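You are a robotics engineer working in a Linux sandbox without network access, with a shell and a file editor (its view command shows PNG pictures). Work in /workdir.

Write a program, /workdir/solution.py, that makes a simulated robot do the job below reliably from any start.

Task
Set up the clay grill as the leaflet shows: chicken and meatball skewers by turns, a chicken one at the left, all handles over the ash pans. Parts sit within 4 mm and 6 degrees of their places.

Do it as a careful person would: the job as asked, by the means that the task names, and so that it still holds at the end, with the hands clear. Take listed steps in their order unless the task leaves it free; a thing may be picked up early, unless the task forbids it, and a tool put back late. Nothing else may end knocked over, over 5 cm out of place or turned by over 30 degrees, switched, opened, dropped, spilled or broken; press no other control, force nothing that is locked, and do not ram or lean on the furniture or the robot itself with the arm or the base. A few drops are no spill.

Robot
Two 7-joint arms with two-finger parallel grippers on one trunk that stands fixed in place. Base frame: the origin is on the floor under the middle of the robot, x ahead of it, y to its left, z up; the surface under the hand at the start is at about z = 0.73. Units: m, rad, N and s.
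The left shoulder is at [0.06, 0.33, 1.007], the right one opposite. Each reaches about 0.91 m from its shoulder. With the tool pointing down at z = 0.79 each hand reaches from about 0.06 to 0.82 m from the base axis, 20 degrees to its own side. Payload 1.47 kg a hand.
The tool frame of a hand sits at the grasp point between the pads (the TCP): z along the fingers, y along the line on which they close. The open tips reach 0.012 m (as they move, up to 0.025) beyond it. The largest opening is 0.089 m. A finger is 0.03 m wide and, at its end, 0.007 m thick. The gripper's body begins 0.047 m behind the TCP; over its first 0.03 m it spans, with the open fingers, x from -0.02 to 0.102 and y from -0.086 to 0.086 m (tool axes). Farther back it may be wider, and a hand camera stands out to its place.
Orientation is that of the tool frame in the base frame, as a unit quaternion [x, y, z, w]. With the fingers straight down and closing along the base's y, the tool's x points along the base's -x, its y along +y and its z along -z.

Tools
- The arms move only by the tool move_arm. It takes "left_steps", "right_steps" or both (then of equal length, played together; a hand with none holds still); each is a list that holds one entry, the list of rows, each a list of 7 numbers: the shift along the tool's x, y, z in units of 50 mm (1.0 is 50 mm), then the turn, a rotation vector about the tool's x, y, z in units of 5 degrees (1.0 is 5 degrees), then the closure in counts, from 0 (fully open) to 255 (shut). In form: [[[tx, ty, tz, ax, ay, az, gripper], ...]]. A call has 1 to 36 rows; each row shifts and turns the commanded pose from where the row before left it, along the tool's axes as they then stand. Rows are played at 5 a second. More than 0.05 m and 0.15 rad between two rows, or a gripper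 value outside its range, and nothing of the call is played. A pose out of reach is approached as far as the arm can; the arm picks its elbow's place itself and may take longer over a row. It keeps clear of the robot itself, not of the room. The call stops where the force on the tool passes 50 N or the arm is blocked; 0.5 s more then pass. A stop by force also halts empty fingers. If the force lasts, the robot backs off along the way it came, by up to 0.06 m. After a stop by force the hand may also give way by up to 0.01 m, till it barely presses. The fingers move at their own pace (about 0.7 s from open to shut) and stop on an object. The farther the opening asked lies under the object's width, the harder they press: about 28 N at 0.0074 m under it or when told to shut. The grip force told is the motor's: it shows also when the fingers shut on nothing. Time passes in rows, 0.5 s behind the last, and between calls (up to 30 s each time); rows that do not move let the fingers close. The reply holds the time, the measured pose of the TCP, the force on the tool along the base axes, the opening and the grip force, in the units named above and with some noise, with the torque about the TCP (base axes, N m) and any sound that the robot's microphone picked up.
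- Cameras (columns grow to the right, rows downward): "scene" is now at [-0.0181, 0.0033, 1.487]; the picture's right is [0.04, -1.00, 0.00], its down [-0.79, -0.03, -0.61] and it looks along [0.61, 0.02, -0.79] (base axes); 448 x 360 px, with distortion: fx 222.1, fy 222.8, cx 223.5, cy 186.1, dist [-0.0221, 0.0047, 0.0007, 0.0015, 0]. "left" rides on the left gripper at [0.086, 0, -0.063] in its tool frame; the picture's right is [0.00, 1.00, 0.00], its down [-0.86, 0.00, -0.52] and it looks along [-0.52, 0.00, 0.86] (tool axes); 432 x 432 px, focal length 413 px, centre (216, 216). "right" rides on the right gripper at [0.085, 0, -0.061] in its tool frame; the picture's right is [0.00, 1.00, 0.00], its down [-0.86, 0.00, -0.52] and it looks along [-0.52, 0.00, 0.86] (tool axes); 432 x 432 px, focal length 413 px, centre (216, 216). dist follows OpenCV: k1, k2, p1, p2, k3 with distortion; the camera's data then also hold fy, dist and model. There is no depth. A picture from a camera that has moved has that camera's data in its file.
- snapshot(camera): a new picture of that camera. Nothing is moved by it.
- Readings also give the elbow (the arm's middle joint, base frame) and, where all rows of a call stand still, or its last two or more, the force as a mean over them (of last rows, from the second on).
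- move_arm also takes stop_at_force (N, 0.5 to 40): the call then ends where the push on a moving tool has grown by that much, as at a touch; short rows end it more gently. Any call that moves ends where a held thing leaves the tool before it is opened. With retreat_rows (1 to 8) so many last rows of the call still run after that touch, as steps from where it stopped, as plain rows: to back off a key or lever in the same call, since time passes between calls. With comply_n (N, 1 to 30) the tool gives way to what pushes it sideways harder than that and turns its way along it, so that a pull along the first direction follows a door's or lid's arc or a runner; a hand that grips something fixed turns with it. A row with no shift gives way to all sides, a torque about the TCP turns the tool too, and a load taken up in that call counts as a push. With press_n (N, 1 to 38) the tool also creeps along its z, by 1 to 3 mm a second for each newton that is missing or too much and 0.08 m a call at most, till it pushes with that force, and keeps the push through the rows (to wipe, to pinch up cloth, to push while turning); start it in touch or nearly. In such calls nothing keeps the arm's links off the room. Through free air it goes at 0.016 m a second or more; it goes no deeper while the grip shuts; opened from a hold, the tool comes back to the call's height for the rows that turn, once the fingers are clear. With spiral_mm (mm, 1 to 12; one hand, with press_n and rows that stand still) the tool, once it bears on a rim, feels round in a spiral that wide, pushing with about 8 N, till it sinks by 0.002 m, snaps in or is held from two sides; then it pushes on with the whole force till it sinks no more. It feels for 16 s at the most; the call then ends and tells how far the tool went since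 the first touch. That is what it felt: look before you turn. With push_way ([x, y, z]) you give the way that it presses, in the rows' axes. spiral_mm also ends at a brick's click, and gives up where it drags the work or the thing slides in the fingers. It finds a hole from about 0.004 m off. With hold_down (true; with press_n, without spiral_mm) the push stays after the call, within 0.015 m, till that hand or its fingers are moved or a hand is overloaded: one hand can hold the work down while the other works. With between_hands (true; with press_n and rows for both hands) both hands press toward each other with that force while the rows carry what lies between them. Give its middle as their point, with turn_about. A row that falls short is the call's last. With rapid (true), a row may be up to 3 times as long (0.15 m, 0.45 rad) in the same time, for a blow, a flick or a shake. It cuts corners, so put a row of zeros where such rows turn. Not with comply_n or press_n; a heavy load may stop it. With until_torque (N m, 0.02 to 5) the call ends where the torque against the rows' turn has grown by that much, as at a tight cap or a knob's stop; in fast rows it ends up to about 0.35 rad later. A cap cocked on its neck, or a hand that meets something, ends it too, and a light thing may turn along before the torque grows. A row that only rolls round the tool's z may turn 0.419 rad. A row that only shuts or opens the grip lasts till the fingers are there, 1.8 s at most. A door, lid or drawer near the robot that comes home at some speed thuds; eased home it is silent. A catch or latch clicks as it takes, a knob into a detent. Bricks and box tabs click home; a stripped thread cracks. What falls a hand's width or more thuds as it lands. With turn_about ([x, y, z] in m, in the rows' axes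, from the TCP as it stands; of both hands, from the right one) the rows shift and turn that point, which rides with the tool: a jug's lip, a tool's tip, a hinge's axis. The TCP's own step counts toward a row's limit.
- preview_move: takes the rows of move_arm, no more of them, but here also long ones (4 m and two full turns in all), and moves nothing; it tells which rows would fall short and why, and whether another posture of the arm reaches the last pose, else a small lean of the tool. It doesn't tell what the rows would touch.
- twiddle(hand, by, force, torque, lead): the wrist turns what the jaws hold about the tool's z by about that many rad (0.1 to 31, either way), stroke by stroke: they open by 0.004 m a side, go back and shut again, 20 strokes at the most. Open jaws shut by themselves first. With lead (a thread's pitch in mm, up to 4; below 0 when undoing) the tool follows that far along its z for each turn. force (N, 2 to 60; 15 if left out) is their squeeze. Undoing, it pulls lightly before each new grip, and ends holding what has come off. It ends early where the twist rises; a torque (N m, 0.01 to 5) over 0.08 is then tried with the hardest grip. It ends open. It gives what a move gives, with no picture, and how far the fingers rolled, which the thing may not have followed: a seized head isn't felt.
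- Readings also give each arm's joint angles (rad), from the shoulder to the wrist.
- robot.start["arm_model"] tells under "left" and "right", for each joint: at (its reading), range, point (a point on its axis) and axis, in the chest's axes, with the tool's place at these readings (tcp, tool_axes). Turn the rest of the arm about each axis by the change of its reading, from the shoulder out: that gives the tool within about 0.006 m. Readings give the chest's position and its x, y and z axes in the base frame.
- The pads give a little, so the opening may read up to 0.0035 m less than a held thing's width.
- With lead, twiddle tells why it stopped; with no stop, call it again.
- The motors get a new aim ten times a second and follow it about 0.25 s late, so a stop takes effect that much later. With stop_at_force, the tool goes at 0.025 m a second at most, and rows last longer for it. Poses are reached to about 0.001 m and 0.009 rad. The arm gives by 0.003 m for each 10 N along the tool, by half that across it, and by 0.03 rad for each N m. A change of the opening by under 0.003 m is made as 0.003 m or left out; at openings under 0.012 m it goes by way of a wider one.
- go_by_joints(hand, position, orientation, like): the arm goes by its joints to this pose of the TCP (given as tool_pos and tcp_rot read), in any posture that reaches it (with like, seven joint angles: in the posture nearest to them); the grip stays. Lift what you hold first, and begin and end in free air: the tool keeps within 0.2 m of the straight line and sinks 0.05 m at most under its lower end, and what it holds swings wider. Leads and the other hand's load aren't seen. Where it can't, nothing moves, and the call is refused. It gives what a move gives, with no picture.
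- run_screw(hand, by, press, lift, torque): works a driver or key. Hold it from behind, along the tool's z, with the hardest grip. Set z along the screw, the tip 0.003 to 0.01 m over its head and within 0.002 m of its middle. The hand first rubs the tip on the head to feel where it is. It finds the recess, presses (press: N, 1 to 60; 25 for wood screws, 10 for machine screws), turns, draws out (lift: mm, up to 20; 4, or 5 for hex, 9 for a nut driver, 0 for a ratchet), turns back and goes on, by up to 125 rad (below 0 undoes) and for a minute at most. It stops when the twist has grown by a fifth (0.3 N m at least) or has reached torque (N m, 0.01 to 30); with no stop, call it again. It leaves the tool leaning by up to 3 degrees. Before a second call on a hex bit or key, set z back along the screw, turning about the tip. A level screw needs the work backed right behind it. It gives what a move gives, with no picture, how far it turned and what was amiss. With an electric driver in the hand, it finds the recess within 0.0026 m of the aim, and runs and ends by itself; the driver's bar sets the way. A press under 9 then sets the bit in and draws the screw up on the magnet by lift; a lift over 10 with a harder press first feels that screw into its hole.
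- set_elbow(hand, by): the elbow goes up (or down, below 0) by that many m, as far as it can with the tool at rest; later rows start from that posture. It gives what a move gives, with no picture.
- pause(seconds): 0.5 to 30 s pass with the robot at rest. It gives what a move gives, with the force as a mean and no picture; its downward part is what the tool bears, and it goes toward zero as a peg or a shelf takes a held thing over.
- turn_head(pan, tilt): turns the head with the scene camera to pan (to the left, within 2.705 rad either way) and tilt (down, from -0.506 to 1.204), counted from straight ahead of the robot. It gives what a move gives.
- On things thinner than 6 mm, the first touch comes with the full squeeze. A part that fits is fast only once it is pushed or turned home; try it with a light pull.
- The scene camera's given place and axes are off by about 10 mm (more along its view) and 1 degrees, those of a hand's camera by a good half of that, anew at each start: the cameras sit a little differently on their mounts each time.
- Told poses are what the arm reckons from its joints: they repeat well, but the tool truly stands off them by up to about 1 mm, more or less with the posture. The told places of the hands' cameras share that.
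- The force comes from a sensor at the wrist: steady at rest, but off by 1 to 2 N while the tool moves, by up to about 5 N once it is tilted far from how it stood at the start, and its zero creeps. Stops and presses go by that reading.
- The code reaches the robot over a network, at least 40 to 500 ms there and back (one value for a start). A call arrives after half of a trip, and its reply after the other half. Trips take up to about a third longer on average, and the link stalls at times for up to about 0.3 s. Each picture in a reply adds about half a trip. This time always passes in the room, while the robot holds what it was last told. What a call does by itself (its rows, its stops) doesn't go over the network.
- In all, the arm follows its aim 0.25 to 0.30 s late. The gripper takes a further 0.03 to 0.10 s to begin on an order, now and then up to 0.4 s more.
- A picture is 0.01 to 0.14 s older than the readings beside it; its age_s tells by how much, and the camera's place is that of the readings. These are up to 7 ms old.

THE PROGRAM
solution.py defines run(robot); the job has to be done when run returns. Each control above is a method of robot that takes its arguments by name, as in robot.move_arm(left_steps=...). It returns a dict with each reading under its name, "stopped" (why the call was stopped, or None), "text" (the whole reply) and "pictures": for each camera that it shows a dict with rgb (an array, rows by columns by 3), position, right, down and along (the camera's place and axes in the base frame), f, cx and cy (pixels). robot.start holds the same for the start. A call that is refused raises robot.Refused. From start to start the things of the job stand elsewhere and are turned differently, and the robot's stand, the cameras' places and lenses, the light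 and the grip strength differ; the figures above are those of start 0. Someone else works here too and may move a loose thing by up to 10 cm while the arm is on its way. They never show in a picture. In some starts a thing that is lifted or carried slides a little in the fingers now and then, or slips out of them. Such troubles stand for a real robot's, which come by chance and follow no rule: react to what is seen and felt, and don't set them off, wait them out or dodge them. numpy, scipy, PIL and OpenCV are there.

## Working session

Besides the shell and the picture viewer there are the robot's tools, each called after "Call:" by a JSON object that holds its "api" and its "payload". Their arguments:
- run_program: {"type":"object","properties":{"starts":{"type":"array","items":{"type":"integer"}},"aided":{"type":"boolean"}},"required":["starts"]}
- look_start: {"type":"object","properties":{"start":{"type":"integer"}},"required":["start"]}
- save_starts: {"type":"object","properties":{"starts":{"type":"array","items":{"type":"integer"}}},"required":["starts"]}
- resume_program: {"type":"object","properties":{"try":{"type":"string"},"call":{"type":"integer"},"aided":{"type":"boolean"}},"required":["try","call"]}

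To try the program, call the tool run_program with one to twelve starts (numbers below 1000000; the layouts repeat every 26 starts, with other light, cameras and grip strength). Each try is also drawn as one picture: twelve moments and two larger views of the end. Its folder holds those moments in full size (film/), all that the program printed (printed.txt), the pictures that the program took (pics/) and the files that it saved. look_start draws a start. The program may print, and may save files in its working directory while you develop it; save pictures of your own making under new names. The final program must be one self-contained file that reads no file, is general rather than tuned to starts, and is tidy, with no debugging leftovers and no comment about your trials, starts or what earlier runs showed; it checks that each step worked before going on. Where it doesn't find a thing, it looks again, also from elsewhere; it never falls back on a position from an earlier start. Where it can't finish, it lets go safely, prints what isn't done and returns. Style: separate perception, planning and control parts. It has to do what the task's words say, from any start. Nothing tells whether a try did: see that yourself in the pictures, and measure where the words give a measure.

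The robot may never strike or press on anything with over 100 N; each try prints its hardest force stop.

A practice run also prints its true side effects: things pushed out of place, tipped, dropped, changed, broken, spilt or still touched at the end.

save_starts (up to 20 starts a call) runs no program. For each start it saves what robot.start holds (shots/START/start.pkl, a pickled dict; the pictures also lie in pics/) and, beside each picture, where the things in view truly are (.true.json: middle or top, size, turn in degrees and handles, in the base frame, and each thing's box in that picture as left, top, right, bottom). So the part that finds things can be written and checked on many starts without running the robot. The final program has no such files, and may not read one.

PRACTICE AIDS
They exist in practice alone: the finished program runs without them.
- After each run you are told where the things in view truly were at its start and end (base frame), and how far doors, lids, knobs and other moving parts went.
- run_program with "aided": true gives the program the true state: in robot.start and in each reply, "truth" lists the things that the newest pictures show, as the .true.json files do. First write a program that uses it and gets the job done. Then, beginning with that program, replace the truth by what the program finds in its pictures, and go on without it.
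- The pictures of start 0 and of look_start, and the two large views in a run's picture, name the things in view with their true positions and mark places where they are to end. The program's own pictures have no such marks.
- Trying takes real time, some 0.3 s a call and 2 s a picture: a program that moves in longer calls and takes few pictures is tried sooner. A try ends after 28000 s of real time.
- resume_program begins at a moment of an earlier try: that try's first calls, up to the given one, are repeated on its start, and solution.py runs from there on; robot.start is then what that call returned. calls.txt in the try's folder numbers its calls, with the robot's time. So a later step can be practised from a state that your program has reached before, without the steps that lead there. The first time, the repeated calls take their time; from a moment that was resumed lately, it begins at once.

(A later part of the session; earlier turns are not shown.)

```bash
cd /workdir && cat src/a_geometry.py src/b_shapes.py
```

```text
"""Sets up a clay grill with two arms, in the order of its leaflet.

Parts of this file: geometry, shapes, perception, planning, control and the job itself.
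Lengths are in mm, angles in degrees and poses are 4 x 4 matrices; only the class Arm and the
class Camera deal with the robot's own units.
"""
from dataclasses import dataclass, field
from functools import cached_property, lru_cache
from itertools import combinations, product

import cv2
import numpy as np
from scipy.optimize import least_squares
from scipy.spatial import ConvexHull
from scipy.spatial.transform import Rotation

# ------------------------------------------------------------------------------------------------
# Geometry
# ------------------------------------------------------------------------------------------------

inv = np.linalg.inv
norm = np.linalg.norm
UP = np.array([0.0, 0.0, 1.0])


def pose_of(step):
    """The pose (or poses) that a shift and a rotation vector, six numbers in all, lead to."""
    step = np.asarray(step, float)
    pose = np.tile(np.eye(4), step.shape[:-1] + (1, 1))
    pose[..., :3, :3] = Rotation.from_rotvec(step[..., 3:], degrees=True).as_matrix()
    pose[..., :3, 3] = step[..., :3]
    return pose


def step_of(pose):
    """The reverse of pose_of."""
    return np.r_[pose[:3, 3], Rotation.from_matrix(pose[:3, :3]).as_rotvec(degrees=True)]


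def shift(x=0.0, y=0.0, z=0.0):
    return pose_of([x, y, z, 0, 0, 0])


def turn(x=0.0, y=0.0, z=0.0):
    return pose_of([0, 0, 0, x, y, z])


def carry(pose, points):
    return points @ pose[:3, :3].T + pose[:3, 3]


def yaw_of(pose):
    return np.degrees(np.arctan2(pose[1, 0], pose[0, 0]))


def between(start, end, share):
    """The pose at that share of the straight way from start to end."""
    return start @ pose_of(step_of(inv(start) @ end) * share)


def box(xs, ys, zs):
    """The corners of a box; a single number stands for the range from minus to plus that."""
    spans = [(-span, span) if np.isscalar(span) else span for span in (xs, ys, zs)]
    return np.array(list(product(*spans)), float)


def mirrored(*bodies):
    """The bodies and their mirror images across the plane y = 0."""
    return [body * [1, side, 1] for body in bodies for side in (1, -1)]


def hull_planes(corners):
    planes = ConvexHull(corners).equations
    return planes[np.unique(planes.round(4) + 0.0, axis=0, return_index=True)[1]]


def hull_edges(corners, spacing):
    """Points along the edges of a convex body, and the edges' directions there."""
    planes = hull_planes(corners)
    on_plane = np.abs(corners @ planes[:, :3].T + planes[:, 3]) < 1e-3
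    points, directions = [], []
    for i, j in combinations(range(len(corners)), 2):
        if (on_plane[i] & on_plane[j]).sum() >= 2:
            edge = corners[j] - corners[i]
            count = int(np.ceil(norm(edge) / spacing))
            points += [corners[i] + edge * (k + 0.5) / count for k in range(count)]
            directions += [edge / norm(edge)] * count
    return np.array(points), np.array(directions)


class Solid:
    """A union of convex bodies, each given by its corners."""

    def __init__(self, bodies, spacing=4.0):
        self.bodies, self.spacing = bodies, spacing
        planes = [hull_planes(body) for body in bodies]
        most = max(map(len, planes))
        self.planes = np.array([np.resize(p, (most, 4)) for p in planes])
        self.corners = np.vstack(bodies)
        self.low, self.high = self.corners.min(0), self.corners.max(0)

    @cached_property
    def edges(self):
        return [np.vstack(rows) for rows in zip(*(hull_edges(body, self.spacing) for body in self.bodies))]

    @cached_property
    def frame_points(self):
        return np.vstack([self.corners, self.edges[0]])

    def _heights(self, points):
        return self.planes[..., :3] @ points.T + self.planes[..., 3:]

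    def distance(self, points):
        """How far each point is at least from the solid; below zero inside it."""
        return self._heights(points).max(1).min(0)

    def gap_to(self, points, limit):
        """The least distance of the points from the solid, up to that limit."""
        near = ((points > self.low - limit) & (points < self.high + limit)).all(1)
        return min(limit, self.distance(points[near]).min()) if near.any() else limit

    def hides(self, points, eye, swell):
        """Which points the solid, swollen by that much, hides from the eye."""
        start = self._heights(points) - swell
        rate = self._heights(eye[None]) - swell - start
        crossing = -start / np.where(np.abs(rate) < 1e-9, 1e-9, rate)
        enters = np.where(rate < 0, crossing, 0).max(1).clip(0)
        leaves = np.where(rate >= 0, crossing, 1).min(1).clip(None, 1)
        return (enters < leaves).any(0)

    def creases(self):
        """The edge points and directions that are not buried in the union or flush with it."""
        points, directions = self.edges
        first = np.cross(directions, [0.31, 0.53, 0.79])
        first /= norm(first, axis=1, keepdims=True)
        second = np.cross(directions, first)
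        angles = np.linspace(0, 2 * np.pi, 24, endpoint=False)
        filled = np.mean([self.distance(points + 0.2 * (np.cos(a) * first + np.sin(a) * second)) < 0
                          for a in angles], axis=0)
        real = (np.abs(filled - 0.5) > 0.06) & (filled < 0.9)
        return points[real], directions[real]


# ------------------------------------------------------------------------------------------------
# Shapes. Each has its origin on the table as it lies, x away from the robot and z up.
# ------------------------------------------------------------------------------------------------

TABLE_Z = 730.0
HALF_TURN = (np.eye(4), turn(z=180))


class Shape:
    """What a kind of thing looks like.

    bodies have sharp edges, lumps have none. marks are (colour, weight, xs, ys): rectangles of
    its top view, at the given height, that do or do not show that colour. alike holds the turns
    that leave it as it was. A facing thing has its front toward the robot.
    """

    def __init__(self, name, bodies, marks, height, spacing, lumps=(), alike=HALF_TURN[:1], facing=False):
        self.name, self.marks, self.height, self.alike = name, marks, height, alike
        self.yaw_span = 120 if facing else 360 / len(alike)
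        self.solid = Solid([*bodies, *lumps], spacing)
        self.points, self.directions = Solid(bodies, spacing).creases()
        self.middle = (self.solid.low + self.solid.high) / 2
        self.radius = norm(self.solid.high - self.middle)


def patch(colour, xs, ys, margin=9):
    """Marks for a rectangle of one colour with something else all round it."""
    (x0, y0, _), (x1, y1, _) = box(xs, ys, 0)[[0, -1]]
    around = [((x0 - margin, x0 - 1), ys), ((x1 + 1, x1 + margin), ys),
              (xs, (y0 - margin, y0 - 1)), (xs, (y1 + 1, y1 + margin))]
    return [(colour, 1, xs, ys)] + [(colour, -0.25, *side) for side in around]


def grill_shape():
    bodies = [box(75, 150, (25, 36)), box((53, 75), 150, (36, 115)), box((-75, -53), 150, (56, 115)),
              box((-75, 53), 26, (36, 56)), box(53, 26, (56, 60)), box(53, 6, (60, 74)),
              box((-75.3, -75), 44.5, (75, 100))]
    bodies += mirrored(box((-75, 53), (108, 150), (36, 56)), box(53, (108, 150), (56, 60)),
                       box(53, (128, 150), (60, 105)), box(39.1, (128, 141), (105, 115)),
                       box(53, (141, 150), (105, 115)), box((-76, -75), (131.4, 151), (0, 102)))
    rim = [((-75, -53), 150), ((53, 75), 150), (53, (-150, -128)), (53, (128, 150))]
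    marks = [("wood", 0.25, *side) for side in rim] + [("wood", -0.5, 50, 125)]
    marks += [("wood", -0.25, xs, 150) for xs in ((-90, -78), (78, 90))]
    return Shape("grill", bodies, marks, 115, 5.0, lumps=[box(75, 150, (0, 25))], facing=True)


def pan_shape():
    nose = np.vstack([box([118.5], 40, (0, 18.5)), box([126], 36.7, (2.5, 16))])
    bodies = [box((0, 118.5), 40, (0, 3.5)), box((0, 3), 37, (3.5, 18.5)), box((115.5, 118.5), 37, (3.5, 18.5)),
              *mirrored(box((0, 118.5), (37, 40), (3.5, 18.5))), nose,
              box((-3, 0), 45, (0, 24.5)), box((-25, -3), 8, (4.6, 20.8))]
    marks = patch("steel", (-3, 126), 40) + [("knob", 0.3, (-25, -5), 7), ("knob", -0.3, (128, 148), 7)]
    return Shape("ash pan", bodies, marks, 14, 3.0)


def grate_shape():
    bars = [(11.7, 28.5), (34.7, 45.7), (51.9, 59.5)]
    bodies = [box((-51.5, -40), 59.5, (0, 6)), box((40, 51.5), 59.5, (0, 6)), box(40, 5.5, (0, 6))]
    bodies += mirrored(*(box(40, ys, (0, 6)) for ys in bars), box(45, (17.5, 22.5), (6, 20)))
    return Shape("fire grate", bodies, patch("black", 51.5, 59.5), 6, 3.0, alike=HALF_TURN)


def coal_shape():
    ring = [(16.5 * np.cos(a), 14.3 + 16.5 * np.sin(a)) for a in np.radians(range(0, 360, 60))]
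    prism = np.array([(x, y, z) for x in (-25.7, 25.7) for y, z in ring])
    return Shape("charcoal stick", [prism], patch("black", 26, 17), 18, 2.0, alike=HALF_TURN)


NOTCHES = (110, 66, 22, -22, -66, -110)


def rail_shape():
    feet = [140, *(y + side * 3.55 for y in NOTCHES for side in (1, -1)), -140]
    tops = [135.3, *(y + side * 7.85 for y in NOTCHES for side in (1, -1)), -135.3]
    teeth = [np.vstack([box(6, feet[i:i + 2], [14]), box(6, tops[i:i + 2], [22])]) for i in range(0, 14, 2)]
    marks = [("steel", 1, 5, 138)] + [("steel", -0.5, xs, 138) for xs in ((-18, -10), (10, 18))]
    marks += [("steel", -0.15, 6, ys) for ys in ((-155, -143), (143, 155))]
    return Shape("skewer rail", [box(6, 140, (0, 14)), *teeth], marks, 18, 3.0, alike=HALF_TURN)


SKEWER_AXIS = 10.0


def skewer_shape(name, marks):
    heights = (SKEWER_AXIS - 2, SKEWER_AXIS + 2)
    bodies = [box((-98, -68), 5, heights), box((-68, 70), 2.1, heights)]
    return Shape(name, bodies, marks, 20, 1.5, lumps=[box(37, 12, (0, 20))])


def leaflet_shape():
    wedge = np.array([(x, y, z) for y in (-210, 210) for x, z in ((0, 0), (185, 0), (148, 257))], float)
    marks = [("steel", 1, (2, 30), 205), ("steel", -0.6, (-20, -4), 205)]
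    marks += [("steel", -0.2, (2, 30), ys) for ys in ((-240, -220), (220, 240))]
    return Shape("leaflet", [wedge], marks, 10, 6.0, facing=True)


def carton_shape():
    marks = [("tan", 1, (3, 50), (-180, 0)), ("tan", -0.5, (-25, -4), (-180, 0)), ("tan", -0.5, (3, 50), (8, 30))]
    return Shape("carton", [box((0, 120), (-220, 0), (0, 142))], marks, 0, 6.0, facing=True)


GRILL, PAN, GRATE, COAL, RAIL = grill_shape(), pan_shape(), grate_shape(), coal_shape(), rail_shape()
LEAFLET, CARTON = leaflet_shape(), carton_shape()
BOARD = Shape("board", [box(85, 81.5, (0, 8))], patch("tan", 85, 81), 8, 5.0, alike=HALF_TURN)
MEATBALLS = skewer_shape("meatball skewer", patch("meat", 34, 10))
CHICKEN = skewer_shape("chicken skewer", [("leek", 0.5, (9, 19), 10), ("leek", 0.5, (-19, -9), 10),
                                          ("leek", -0.2, 4, 8), ("leek", -0.2, (25, 35), 8),
                                          ("leek", -0.2, (-35, -25), 8), ("wood", -0.3, 36, 9),
                                          ("leek", -0.3, 30, (15, 24)), ("leek", -0.3, 30, (-24, -15))])
SKEWERS = (CHICKEN, MEATBALLS)

FULL_OPENING = 88.8


def fingertip(opening):
    """How far the fingertips reach beyond the grasp point; the fingers swing on links."""
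    return np.sqrt(55 ** 2 - (opening / 2 - 9) ** 2) - 29.9


def finger_bodies(opening):
    half, tip = opening / 2, fingertip(opening)
    pivot = box(14, (half, half + 17), (tip - 52, tip - 42))
    knuckle = box(7, (half + 28, half + 47 + (FULL_OPENING - opening) / 18), (tip - 82, tip - 71))
    return mirrored(box(15.5, (half, half + 7), (tip - 42, tip)), box(9, (half, half + 14), (tip - 42, tip - 9)),
                    np.vstack([pivot, knuckle]))


@lru_cache(maxsize=None)
def hand_solid(opening):
    """The hand with its camera and flange, in the tool frame and a little larger than it is."""
    def ring(xs, y, z, corner):
        return np.vstack([box(xs, y - corner, [z]), box((xs[0] + corner, xs[1] - corner), y, [z])])

    palm = np.vstack([ring((-22, 31), 46, -45, 6), ring((-25, 33), 55.5, -56, 7), ring((-39, 39), 55, -150, 14)])
    lens = carry(shift(86, 0, -63) @ turn(y=-31), box(16, 16, (-28, 5)))
    stalk = np.vstack([box((80, 100), 6, [-88]), box((30, 44), 6, [-135])])
    flange = np.vstack([ring((-46, 46), 46, z, 22) for z in (-150, -290)])
    return Solid([*finger_bodies(opening), palm, box((-58.5, -30), 22, (-121, -80.5)), lens, stalk, flange])


@dataclass(eq=False)
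class Thing:
    """Something on the table; a part that is in its place has seated set."""
    shape: Shape
    pose: np.ndarray
    seated: bool = False

    @property
    def middle(self):
        return carry(self.pose, self.shape.middle)
```

```bash
cd /workdir && cat src/c_perception.py
```

```text
# ------------------------------------------------------------------------------------------------
# Perception
# ------------------------------------------------------------------------------------------------

EDGE_BINS = 8
FAINT_EDGE = 0.045


def soft(value, start, end):
    """Rises from 0 at start to 1 at end."""
    return np.clip((value - start) / (end - start), 0, 1)


def picture_pose(picture):
    pose = shift(*np.array(picture["position"]) * 1000)
    axes = np.array([picture["right"], picture["down"], picture["along"]]).T
    pose[:3, :3] = Rotation.from_matrix(axes).as_matrix()
    return pose


class Camera:
    """A hand camera. mount is its told place in the tool frame, error leads on to its true place."""

    def __init__(self, picture, tool):
        self.mount = inv(tool) @ picture_pose(picture)
        self.error = np.eye(4)
        self.calibrated = False


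class View:
    """One picture of a hand camera, taken with the tool at rest at that position."""

    def __init__(self, picture, camera, position, opening):
        self.camera, self.opening = camera, opening
        self.tool = picture_pose(picture) @ inv(camera.mount)
        self.tool[:3, 3] = position
        self.told = self.tool @ camera.mount
        self.focal = picture["f"]
        self.centre = np.array([picture["cx"], picture["cy"]]) - 0.5
        self.image = cv2.GaussianBlur(np.asarray(picture["rgb"], np.float32), (0, 0), 0.7)
        self.size = np.array(self.image.shape[1::-1])
        self._masks = {}

    @property
    def eye(self):
        return self.told @ self.camera.error

    def project(self, points):
        eye = self.eye
        local = (points - eye[:3, 3]) @ eye[:3, :3]
        return local[..., :2] / np.maximum(local[..., 2:], 1.0) * self.focal + self.centre

    def shows(self, pixels):
        """Which of these pixels lie in the picture and not on the fingers."""
        margin = 7 if self.camera.calibrated else 25
        if margin not in self._masks:
            mask = np.zeros(self.image.shape[:2], np.uint8)
            for body in finger_bodies(self.opening):
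                outline = cv2.convexHull(self.project(carry(self.tool, body)).round().astype(np.int32))
                cv2.fillConvexPoly(mask, outline, 1)
            mask = cv2.dilate(mask, np.ones((2 * margin + 1,) * 2, np.uint8))
            self._masks[margin] = np.pad(mask[4:-4, 4:-4] == 0, 4)
        column, row = np.moveaxis(np.clip(pixels + 0.5, 0, self.size - 1).astype(int), -1, 0)
        return self._masks[margin][row, column]

    @cached_property
    def colours(self):
        """For each colour name, how well each pixel has it. The table's green is the reference."""
        logs = np.log(self.image + 4)
        red, blue, light = logs[..., 0] - logs[..., 1], logs[..., 2] - logs[..., 1], logs.mean(2)
        table = (red < -0.03) & (blue < -0.1) & (light > 3.8)
        if table.sum() < 500:
            table = red < np.percentile(red, 2)
        red, blue, light = (value - np.median(value[table]) for value in (red, blue, light))
        grey = soft(red, 0.03, 0.09) * soft(blue, 0.04, 0.12)
        tan = soft(red, 0.12, 0.19) * soft(blue, 0.16, 0.10)
        return {"black": soft(light, -0.25, -0.5) * np.maximum(grey, soft(light, -0.8, -1.1)),
                "steel": grey * soft(red, 0.26, 0.2) * soft(light, -0.45, -0.25),
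                "knob": soft(red, 0.18, 0.3) * soft(light, -0.3, -0.6),
                "wood": tan * soft(red, 0.34, 0.29) * soft(light, 0.1, 0.3) * soft(blue, -0.2, -0.12),
                "tan": tan * soft(light, -0.45, -0.25),
                "meat": soft(red, 0.4, 0.52),
                "leek": soft(red, 0.18, 0.1) * soft(blue, -0.08, -0.17)}

    @cached_property
    def edge_distances(self):
        """For each direction, how far each pixel is from an edge that runs in it."""
        logs = np.log(cv2.GaussianBlur(self.image, (0, 0), 0.7) + 20)
        along_x, along_y = (cv2.Sobel(logs, cv2.CV_32F, *order) / 4 for order in ((1, 0), (0, 1)))
        strongest = (along_x ** 2 + along_y ** 2).argmax(2)[..., None]
        along_x, along_y = (np.take_along_axis(g, strongest, 2)[..., 0] for g in (along_x, along_y))
        edges = cv2.Canny((along_x * 1000).astype(np.int16), (along_y * 1000).astype(np.int16),
                          700 * FAINT_EDGE, 1400 * FAINT_EDGE, L2gradient=True) > 0
        direction = np.arctan2(along_y, along_x)
        maps = []
        for angle in np.arange(EDGE_BINS) * np.pi / EDGE_BINS:
            wanted = edges & (np.abs(np.cos(direction - angle)) > 0.93)
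            maps.append(cv2.distanceTransform(np.uint8(~wanted), cv2.DIST_L2, 3).clip(0, 255).astype(np.uint8))
        return np.array(maps)

    def outline(self, shape, pose, others):
        """The shape's edge points that this view should show, and their normals in the picture."""
        points = carry(pose, shape.points)
        pixels = self.project(points)
        along = self.project(points + shape.directions @ pose[:3, :3].T) - pixels
        length = norm(along, axis=1)
        scale = self.focal / norm(points - self.eye[:3, 3], axis=1)
        seen = np.flatnonzero(self.shows(pixels) & (length > 0.3 * scale))
        for solid, place, swell in [(shape.solid, pose, -0.15)] + [(t.shape.solid, t.pose, 0.0) for t in others]:
            back = inv(place)
            seen = seen[~solid.hides(carry(back, points[seen]), carry(back, self.eye[:3, 3]), swell)]
        return shape.points[seen], along[seen, ::-1] * [1, -1] / length[seen, None]

    def nearest_edges(self, pixels, normals, reach):
        """How far along its normal the best edge is from each pixel, and how strong it is."""
        offsets = np.arange(-np.ceil(reach) - 2, np.ceil(reach) + 2.1, 0.5)
        line = pixels[:, None] + offsets[:, None] * normals[:, None]
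        tangents = normals[:, None, ::-1] * [1, -1]
        profile = np.mean([cv2.remap(self.image, (line + side * tangents).astype(np.float32), None, cv2.INTER_LINEAR,
                                     borderMode=cv2.BORDER_REPLICATE) for side in (-2, -1, 0, 1, 2)], axis=0)
        slope = np.sqrt(((profile[:, 4:] - profile[:, :-4]) ** 2).mean(2)) / (profile.mean((1, 2))[:, None] + 20)
        before, here, after = slope[:, :-2], slope[:, 1:-1], slope[:, 2:]
        offsets = offsets[3:-3]
        merit = np.where((here >= before) & (here > after), np.sqrt(here) * np.exp(-0.5 * (offsets / reach) ** 2), 0)
        rows, best = np.arange(len(pixels)), merit.argmax(1)
        before, here, after = before[rows, best], here[rows, best], after[rows, best]
        fine = 0.25 * (before - after) / np.minimum(before - 2 * here + after, -1e-9)
        return offsets[best] + fine.clip(-0.5, 0.5), np.where(merit[rows, best] > 0, here, 0)


@dataclass
class Fit:
    """A pose found in pictures; match is the share of its edge points that lie on an edge."""
    pose: np.ndarray
    match: float
    points: int


def search_pose(shape, frame, guess, spread, views, others):
    """A rough search round the guess, by steps in the given frame; returns the best step."""
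    targets = []
    for view in views:
        points, normals = view.outline(shape, guess, others)
        keep = np.unique(np.linspace(0, len(points) - 1, min(len(points), 150)).astype(int))
        bins = np.round(np.arctan2(normals[keep, 1], normals[keep, 0]) / np.pi * EDGE_BINS).astype(int) % EDGE_BINS
        targets.append((view, carry(inv(frame) @ guess, points[keep]), bins))
    random = np.random.default_rng(0)
    best = np.zeros((1, 6))
    for scatter, cap, keep in ((1.0, 8, 30), (0.35, 6, 15), (0.15, 4, 6), (0.06, 3, 1)):
        steps = np.vstack([best, np.resize(best, (700, 6)) + random.normal(size=(700, 6)) * spread * scatter])
        moves = frame @ pose_of(steps)
        cost, count = np.zeros(len(steps)), 1
        for view, points, bins in targets:
            pixels = view.project(points @ moves[:, :3, :3].transpose(0, 2, 1) + moves[:, None, :3, 3])
            column, row = np.moveaxis(np.clip(pixels + 0.5, 0, view.size - 1).astype(int), -1, 0)
            distances = np.minimum(view.edge_distances[bins, row, column], cap) / cap
            cost += np.where(view.shows(pixels), distances, 0.7).sum(1)
            count += len(points)
        cost = cost / count + 0.004 * ((steps / np.maximum(spread, 1e-6)) ** 2).sum(1)
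        best = steps[cost.argsort()[:keep]]
    return best[0]


def locate(shape, guess, views, spread, others=(), frame=None):
    """Fits the shape's edges to the views.

    spread tells how far off the guess may be: three shifts and three turns in the given frame,
    by default the guess's own axes at the shape's middle. others may hide parts of it.
    """
    frame = guess @ shift(*shape.middle) if frame is None else frame
    spread, local = np.array(spread, float), inv(frame) @ guess
    step = search_pose(shape, frame, guess, spread, views, others)
    free = np.flatnonzero(spread)
    nudges = np.eye(6)[free] * 0.01
    match = count = 0
    for reach in (4, 3, 2, 1.5, 1.5):
        poses = frame @ pose_of(np.vstack([step, step + nudges])) @ local
        slopes, misses, strengths = [], [], []
        for view in views:
            points, normals = view.outline(shape, poses[0], others)
            if len(points):
                pixels = np.array([view.project(carry(pose, points)) for pose in poses])
                miss, strength = view.nearest_edges(pixels[0], normals, reach)
                slopes.append(((pixels[1:] - pixels[0]) * normals).sum(2).T / 0.01)
                misses.append(miss)
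                strengths.append(strength)
        if not slopes:
            return Fit(guess, 0.0, 0)
        slopes, misses, strengths = map(np.concatenate, (slopes, misses, strengths))
        trust = soft(strengths, 0.4 * FAINT_EDGE, 4 * FAINT_EDGE) / 2
        change, prior = np.zeros(len(free)), spread[free] ** -2.0
        for _ in range(5):
            weights = trust / (1 + ((misses - slopes @ change) / (reach / 3)) ** 2)
            change = np.linalg.solve(slopes.T * weights @ slopes + np.diag(prior),
                                     slopes.T * weights @ misses - prior * step[free])
        step[free] += change
        hits = (np.abs(misses - slopes @ change) < 1.2) & (strengths > FAINT_EDGE)
        match, count = hits.mean(), len(hits)
    return Fit(frame @ pose_of(step) @ local, match, count)


def calibrate(camera, views, grill):
    """Finds the camera's true place on the hand from views of the grill; returns the grill's fit."""
    rim = shift(z=100)
    for spread in ((6, 6, 4, 0.6, 0.6, 1.0), (1, 1, 1, 0.3, 0.3, 0.3)):
        fits = [(view, locate(GRILL, grill, [view], spread)) for view in views]
        sightings = [(view.told, inv(view.eye) @ fit.pose @ rim) for view, fit in fits if fit.match > 0.35]
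        if len(sightings) < 3:
            return None

        def misfit(unknown):
            error, back = pose_of(unknown[:6]), inv(shift(*unknown[6:9]) @ turn(z=unknown[9]) @ rim)
            gaps = [step_of(back @ told @ error @ seen) / [0.4, 0.4, 0.5, 0.2, 0.2, 0.1] for told, seen in sightings]
            return np.r_[np.ravel(gaps), unknown[:6] / [5, 5, 5, 0.6, 0.6, 0.6], unknown[8] - TABLE_Z]

        start = np.r_[step_of(camera.error), grill[:3, 3], yaw_of(grill)]
        unknown = least_squares(misfit, start, loss="soft_l1", f_scale=2.0).x
        camera.error, grill = pose_of(unknown[:6]), shift(*unknown[6:9]) @ turn(z=unknown[9])
        camera.calibrated = True
    return locate(GRILL, grill, views, (0.5, 0.5, 0.5, 0, 0, 0.2))


class TopView:
    """The views' colours as seen straight from above, on a level plane."""
    CELL = 3.0
    LOW, HIGH = np.array([240.0, -720.0]), np.array([1080.0, 780.0])

    def __init__(self, views, height, others=()):
        xs, ys = (np.arange(low, high, self.CELL) for low, high in zip(self.LOW, self.HIGH))
        points = np.dstack([*np.meshgrid(xs, ys), np.full((len(ys), len(xs)), height)])
        nearest = np.full(points.shape[:2], np.inf)
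        self.colours = {}
        for view in views:
            pixels = view.project(points)
            slant = np.where(view.shows(pixels), norm(points[..., :2] - view.eye[:2, 3], axis=2), np.inf)
            for thing in others:
                outline = cv2.convexHull(view.project(carry(thing.pose, thing.shape.solid.corners)).astype(np.int32))
                cover = cv2.fillConvexPoly(np.zeros(view.image.shape[:2], np.uint8), outline, 1)
                slant[cv2.remap(cover, pixels.astype(np.float32), None, cv2.INTER_NEAREST) > 0] = np.inf
            better = slant < nearest
            nearest[better] = slant[better]
            for name, image in view.colours.items():
                seen = cv2.remap(image.astype(np.float32), pixels.astype(np.float32), None, cv2.INTER_LINEAR)
                self.colours[name] = np.where(better, seen, self.colours.get(name, np.float32(0)))

    def candidates(self, shape, count):
        """The places (x, y, yaw, score) where the shape's marks fit best."""
        reach = max(norm(box(xs, ys, 0), axis=1).max() for _, _, xs, ys in shape.marks)
        half = int(reach / self.CELL) + 2
        stencils = {}
        for colour, weight, xs, ys in shape.marks:
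            (x0, y0, _), (x1, y1, _) = box(xs, ys, 0)[[0, -1]] / self.CELL
            cells = np.arange(-half, half + 1)
            cover = np.outer(*(soft(cells, a - 0.5, a + 0.5) * soft(cells, b + 0.5, b - 0.5) for a, b in ((y0, y1), (x0, x1))))
            stencils[colour] = stencils.get(colour, 0) + weight * cover / cover.sum()
        yaws = np.arange(-shape.yaw_span / 2, shape.yaw_span / 2, np.clip(360 / reach, 2.5, 10))
        best = best_yaw = None
        for yaw in yaws:
            spin = cv2.getRotationMatrix2D((half, half), -yaw, 1)
            score = sum(cv2.filter2D(self.colours[colour], -1, cv2.warpAffine(stencil, spin, stencil.shape),
                                     borderType=cv2.BORDER_CONSTANT) for colour, stencil in stencils.items())
            best_yaw = np.full(score.shape, yaw) if best is None else np.where(score > best, yaw, best_yaw)
            best = score if best is None else np.maximum(score, best)
        found = []
        for _ in range(count):
            row, column = np.unravel_index(best.argmax(), best.shape)
            found.append((*(self.LOW + self.CELL * np.array([column, row])), best_yaw[row, column], best[row, column]))
            cv2.circle(best, (int(column), int(row)), 8, -1, -1)
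        return found


def overlap(one, other):
    """Whether two things would take up the same room."""
    points = carry(inv(other.pose) @ one.pose, one.shape.solid.frame_points)
    same_kind = one.shape is other.shape and norm(one.middle - other.middle) < 20
    return same_kind or other.shape.solid.gap_to(points, 0) < -2.5


def find(shape, views, count, known, level=TABLE_Z):
    """Up to count things of that shape which lie at that level and are not among the known ones."""
    tall = [thing for thing in known if thing.shape.solid.high[2] > 100]
    top = TopView(views, level + shape.height, tall)
    fits = []
    for x, y, yaw, score in top.candidates(shape, count + 3 + sum(t.shape is shape for t in known)):
        if score > 0.25:
            near = sorted(views, key=lambda view: norm(view.eye[:2, 3] - [x, y]))[:4]
            wide = max(1, shape.radius / 70)
            for flip in HALF_TURN if shape in SKEWERS else HALF_TURN[:1]:
                guess = shift(x, y, level) @ turn(z=yaw) @ flip
                fit = locate(shape, guess, near, (4 * wide, 4 * wide, 0, 0, 0, 6 / wide), tall, frame=guess)
                fits.append((fit.match + score, fit))
                DEBUG(shape, x, y, yaw, score, fit)
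    found = []
    for merit, fit in sorted(fits, key=lambda pair: -pair[0]):
        thing = Thing(shape, fit.pose)
        if len(found) < count and fit.match > 0.3 and not any(overlap(thing, t) for t in known + found):
            found.append(thing)
    return found


def DEBUG(*a):
    pass
```

```bash
cd /workdir && cat src/d_planning.py
```

```text
# ------------------------------------------------------------------------------------------------
# Planning
# ------------------------------------------------------------------------------------------------

POINT_DOWN = turn(x=180)
WRIST_REACH, WRIST_BACK, WRIST_ASIDE, WRIST_RADIUS = 643.0, 247.0, 76.0, 55.0
RELEASE_PLAY = 7.0


@dataclass
class Seat:
    """A part's place. The part comes home from entry, an offset in the axes of the place."""
    shape: Shape
    pose: np.ndarray
    entry: np.ndarray
    hover: np.ndarray


def leaflet_steps():
    """The seats in the grill's frame, in the leaflet's order, each with a name."""
    def seat(shape, x, y, z, entry, hover):
        way = np.array([-1.0, 0, 0]) if shape is PAN else UP
        return Seat(shape, shift(x, y, z), way * entry, way * hover)

    steps = [(f"{side} ash pan", seat(PAN, -75, y, 36.4, 130, 145)) for side, y in (("left", 67), ("right", -67))]
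    steps += [(f"{side} fire grate", seat(GRATE, 0, y, 60, 58, 70)) for side, y in (("right", -67), ("left", 67))]
    lanes = [side * (67 + y) for side in (1, -1) for y in (0, 40.3, -40.3)]
    steps += [(f"charcoal stick {i + 1}", seat(COAL, 0, y, 66, 17, 62)) for i, y in enumerate(lanes)]
    steps += [(f"{side} rail", seat(RAIL, x, 0, 105, 12.5, 22)) for side, x in (("rear", 46), ("front", -46))]
    for first, shape in enumerate(SKEWERS):
        steps += [(f"{shape.name} in notch {i + 1}", seat(shape, 0, NOTCHES[i], 121 - SKEWER_AXIS, 12, 30))
                  for i in range(first, 6, 2)]
    return steps


@dataclass
class Grasp:
    """The tool's pose in a part's frame as it comes and once it holds, and the room between the fingers."""
    approach: np.ndarray
    hold: np.ndarray
    width: float
    span: float
    cost: float


def pinch(cost, width, yaw, tilt, floor, face, along=0.0, front=None, roll=0.0, skew=0.0):
    """A grasp whose fingers reach down to the height floor.

    The patch of the pads between the two heights of face is centred at along, unless front tells
    where their front edge stands. With roll or skew the hand comes turned about the patch, and the
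    part lines up with the fingers as they shut.
    """
    lean = turn(y=-tilt) @ POINT_DOWN
    pad = carry(lean, PAD_POINTS + UP * fingertip(width))
    height = floor - pad[:, 2].min()
    patch_x = pad[(pad[:, 2] + height > face[0]) & (pad[:, 2] + height < face[1]), 0].mean()
    ahead = along - patch_x if front is None else front - pad[:, 0].max()
    hold = turn(z=yaw) @ shift(ahead, 0, height) @ lean
    pivot = turn(z=yaw) @ shift(ahead + patch_x, 0, np.mean(face))
    span = width / np.cos(np.radians(skew)) + 32 * np.tan(np.radians(abs(skew)))
    cost += abs(roll) / 6 + abs(skew) / 6
    return Grasp(pivot @ turn(z=skew) @ turn(x=roll) @ inv(pivot) @ hold, hold, width, span, cost)


PAD_POINTS = np.array(list(product(np.linspace(-15.5, 15.5, 32), [0], -np.arange(40))))


def all_grasps():
    pan = [pinch(tilt / 20, 16, 0, tilt, 2.5, (5, 21), front=-4.8) for tilt in (10, 15, 20, 25, 30, 40)]
    grate = [pinch(abs(tilt - 10) / 20 + abs(along) / 10, 45, 0, tilt, 8.5, (6, 20), along)
             for tilt in (-15, 0, 10, 18, 25, 32, 40, 48) for along in (0, 10, -10, -20)]
    coal = [pinch(abs(tilt) / 20 + floor / 10, 51.5, 90, tilt, floor, (0, 28))
            for tilt in (0, 10, -10, 20, -20) for floor in (10, 13, 16)]
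    coal += [pinch(1 + abs(tilt) / 20, 51.5, 90, tilt, 4, (0, 28)) for tilt in (30, -30, 45, -45, 58, -58)]
    coal += [pinch(abs(tilt) / 30 + abs(along) / 10 + floor / 10, 33, 0, tilt, floor, (13, 16), along, roll=roll, skew=skew)
             for tilt in (-12, 0, 6, 12, 20, 30, 40, 50) for along in (0, 8, -8, 16, -16)
             for roll, floor in ((0, 3), (0, 11), (6, 10), (-6, 10), (12, 8.5), (-12, 8.5))
             for skew in (0, 15, -15, 28, -28) if not skew or (abs(along) < 10 and tilt < 25)]
    rail = [pinch(abs(tilt) / 10 + abs(along) / 12, 12, 90, tilt, 12.5, (0, 22), along, roll=roll)
            for tilt in (0, 8, -8, 16, -16) for along in (0, 44, -44) for roll in (0, 8, -8, 16, -16)]
    skewer = [pinch(tilt / 20, 10, 0, tilt, 3.5 + abs(roll) / 6, (8, 12), -88, -78.5 if tilt < 15 else None, roll)
              for tilt in (0, 10, 22, 34, 45) for roll in (0, 7, -7, 14, -14)]
    families = {PAN: pan, GRATE: grate, COAL: coal, RAIL: rail, CHICKEN: skewer, MEATBALLS: skewer}
    return {shape: sorted(grasps, key=lambda grasp: grasp.cost) for shape, grasps in families.items()}


GRASPS = all_grasps()


def stance_of(tool):
    """A tool pose as position, lean about x and y, and yaw. The arm can move straight in these."""
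    axis = np.cross(-UP, tool[:3, 2])
    lean = axis / max(norm(axis), 1e-9) * np.degrees(np.arccos(np.clip(-tool[2, 2], -1, 1)))
    return np.r_[tool[:3, 3], lean[:2], yaw_of(turn(*-lean) @ tool)]


def tool_at(stance):
    return pose_of([*stance[:5], 0]) @ turn(z=stance[5]) @ POINT_DOWN


def clearance(solid, pose, things, limit, floor=-2.0):
    """How far the solid at that pose stays from the things, up to the limit; -1 if it is under the floor."""
    points = carry(pose, solid.frame_points)
    low, high = points.min(0) - limit, points.max(0) + limit
    gap = limit if points[:, 2].min() > TABLE_Z + floor else -1.0
    for thing in things:
        other = thing.shape.solid
        corners = carry(thing.pose, other.corners)
        if gap > 0 and (corners.min(0) < high).all() and (corners.max(0) > low).all():
            gap = min(other.gap_to(carry(inv(thing.pose), points), gap), solid.gap_to(carry(inv(pose), corners), gap))
    return gap


@dataclass
class Pickup:
    """A way to take hold of a thing: the tool's pose in its frame before and after the fingers shut."""
    approach: np.ndarray
    hold: np.ndarray
    width: float
    opening: float
    cost: float


@dataclass
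class Transfer:
    pickup: Pickup
    goal: Seat
    cost: float


class Planner:
    """Finds poses and ways that one arm can reach and that keep clear of the things."""

    def __init__(self, shoulder, things):
        self.shoulder, self.things = shoulder, things

    def wrist(self, tool):
        axis = tool[:3, 2]
        flange = tool[:3, 3] - WRIST_BACK * axis
        aside = (self.shoulder - flange) - (self.shoulder - flange) @ axis * axis
        return flange + WRIST_ASIDE * aside / max(norm(aside), 1.0)

    def overreach(self, tool):
        return norm(self.wrist(tool) - self.shoulder) - WRIST_REACH

    def bearing(self, point):
        return np.degrees(np.arctan2(*(point - self.shoulder)[1::-1]))

    def twist(self, tool):
        return abs(stance_of(tool)[5] - self.bearing(tool[:3, 3]))

    def room(self, tool, opening, limit, leave_out=None):
        """The clearance of the hand and the wrist at that pose; -1 if it is out of reach."""
        if self.overreach(tool) > 0 or self.twist(tool) > 140:
            return -1.0
        things = [thing for thing in self.things if thing is not leave_out]
        wrist = self.wrist(tool)
        forearm = np.linspace(wrist, wrist + 0.25 * (self.shoulder - wrist), 5)
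        gaps = [thing.shape.solid.gap_to(carry(inv(thing.pose), forearm), WRIST_RADIUS + limit) for thing in things]
        gap = min([wrist[2] - TABLE_Z, *gaps]) - WRIST_RADIUS
        return min(gap, clearance(hand_solid(round(opening)), tool, things, limit, floor=1.4))

    def _strain(self, tool, gap):
        return (self.twist(tool) / 100) ** 2 + soft(self.overreach(tool), -25, 0) + 3 * soft(gap, 7, 0) ** 2

    def _passage(self, tool, offset, opening, thing):
        """The least clearance on the straight way from the tool's pose to that offset."""
        gap = 7.0
        for share in (0, 0.3, 0.6, 1):
            if gap > 0:
                gap = min(gap, self.room(shift(*offset * share) @ tool, opening, gap, thing))
        return gap

    def pickups(self, thing):
        """The best ways to take hold of the thing where it lies, for each width of grasp."""
        found = []
        for grasp, same in product(GRASPS[thing.shape], thing.shape.alike):
            if sum(pickup.width == grasp.width and pickup.cost < grasp.cost + 1.5 for pickup in found) >= 16:
                continue
            tool = thing.pose @ same @ grasp.approach
            for play, cost in ((16, 0.0), (8, 0.7)):
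                gap = self._passage(tool, UP * 45, grasp.span + play, thing)
                if gap > 1.5:
                    cost += grasp.cost + self._strain(tool, gap)
                    found.append(Pickup(same @ grasp.approach, same @ grasp.hold, grasp.width, grasp.span + play, cost))
                if gap > 4 or self.overreach(tool) > 0:
                    break
        return sorted(found, key=lambda pickup: pickup.cost)

    def transfer(self, thing, seat, pickups=None):
        """The best way to take the thing to the seat in one grasp, or None."""
        best = None
        for pickup in self.pickups(thing) if pickups is None else pickups:
            if best and pickup.cost > best.cost:
                break
            for same in thing.shape.alike:
                tool = seat.pose @ same @ pickup.hold
                gap = self._passage(tool, seat.pose[:3, :3] @ seat.hover, pickup.width + RELEASE_PLAY, thing)
                cost = pickup.cost + self._strain(tool, gap)
                if gap > 1.0 and (best is None or cost < best.cost):
                    axes = same[:3, :3].T
                    best = Transfer(pickup, Seat(seat.shape, seat.pose @ same, axes @ seat.entry, axes @ seat.hover), cost)
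        return best

    def staging(self, thing, seat, is_table, finishers):
        """A way to put the thing on a free spot of the table from which one of the finishers can seat it."""
        pickups = self.pickups(thing)
        others = [other for other in self.things if other is not thing]
        spots = [np.array([x, y, TABLE_Z]) for x in range(390, 730, 30) for y in range(-560, 600, 30)]
        spots.sort(key=lambda spot: norm(spot - thing.middle) + norm(spot - seat.pose[:3, 3]) / 2)
        tried = 0
        for spot in spots if pickups else ():
            pose = shift(*spot) @ turn(z=yaw_of(seat.pose)) @ shift(*-thing.shape.middle[:2])
            if not is_table(spot) or clearance(thing.shape.solid, pose, others, 45) < 45:
                continue
            plan = self.transfer(thing, Seat(thing.shape, pose, UP * 6, UP * 25), pickups[:8])
            staged = Thing(thing.shape, pose)
            if plan and any(Planner(other.shoulder, others).transfer(staged, seat) for other in finishers):
                plan.cost += 10
                return plan
            tried += 1
            if tried > 40:
                break
        return None

    def viewpoint(self, camera, point, distances, stances, opening):
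        """A pose from which the camera sees the point; stances are (lean x, lean y, yaw) to try."""
        mount = camera.mount @ camera.error
        blinds = [thing for thing in self.things if thing.shape.solid.high[2] > 100]
        for stance, distance in product(stances, distances):
            tool = tool_at([0, 0, 0, *stance])
            tool = shift(*point - carry(tool @ mount, UP * distance)) @ tool
            lens = (tool @ mount)[:3, 3]
            hidden = any(t.shape.solid.hides(carry(inv(t.pose), point[None]), carry(inv(t.pose), lens), 0)[0] for t in blinds)
            if not hidden and self.room(tool, opening, 12) >= 12:
                return tool
        return None

    def leaning(self, point, lean, yaw):
        """The stance with that yaw whose fingers lean away from the shoulder."""
        bearing = np.radians(self.bearing(point))
        return lean * np.sin(bearing), -lean * np.cos(bearing), yaw

    def in_reach(self, tool):
        """The pose, drawn toward the shoulder as far as is needed to reach it."""
        for _ in range(3):
            inward = (self.shoulder - self.wrist(tool)) * [1, 1, 0]
            tool = shift(*inward / norm(inward) * max(0, self.overreach(tool))) @ tool
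        return tool

    def line(self, start, end, shares):
        first, last = stance_of(start), stance_of(end)
        return [self.in_reach(tool_at(first + (last - first) * share)) for share in shares]

    def route(self, start, goal, opening, load=None, load_pose=None):
        """Corner poses from start to goal. load is a held thing, at load_pose in the tool frame."""
        others = [thing for thing in self.things if thing is not load]

        def gap(tool):
            hand = self.room(shift(*self._slack(tool)) @ tool, opening, 15, load)
            return min(hand, clearance(load.shape.solid, tool @ load_pose, others, 15)) if load and hand > 0 else hand

        wanted = [np.clip(gap(end) - 1.5, 0.2, 12) for end in (start, goal)]
        best, best_margin = None, -np.inf
        for back, height in product((0, 70), (0, 90, 130, 170, 210, 260, 320)):
            corners = [start, *(self.in_reach(shift(-back, 0, max(0, TABLE_Z + height - end[2, 3])) @ end)
                                for end in (start, goal)), goal]
            margin = np.inf
            for first, last in zip(corners, corners[1:]):
                count = int(way_length(first, last, 14, 5)) + 1
                for tool in self.line(first, last, (np.arange(count) + 0.5) / count):
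                    aside = [norm((tool - end)[:2, 3]) + way_length(tool, end, np.inf, 0.5) for end in (start, goal)]
                    margin = min(margin, gap(tool) - min(12, *(w + 0.3 * a for w, a in zip(wanted, aside))))
                    if margin < min(0, best_margin):
                        break
            if margin > best_margin:
                best, best_margin = corners[1:], margin
            if margin >= 0:
                break
        return best

    def _slack(self, tool):
        inward = (self.shoulder - tool[:3, 3]) * [1, 1, 0]
        return inward / norm(inward) * (0.3 if self.overreach(tool) > -0.1 else 0)


def way_length(start, end, unit_shift, unit_turn):
    """The way between two tool poses in steps of that shift or that turn, whichever takes more."""
    change = stance_of(end) - stance_of(start)
    return max(norm(change[:3]) / unit_shift, norm(change[3:]) / unit_turn)
```

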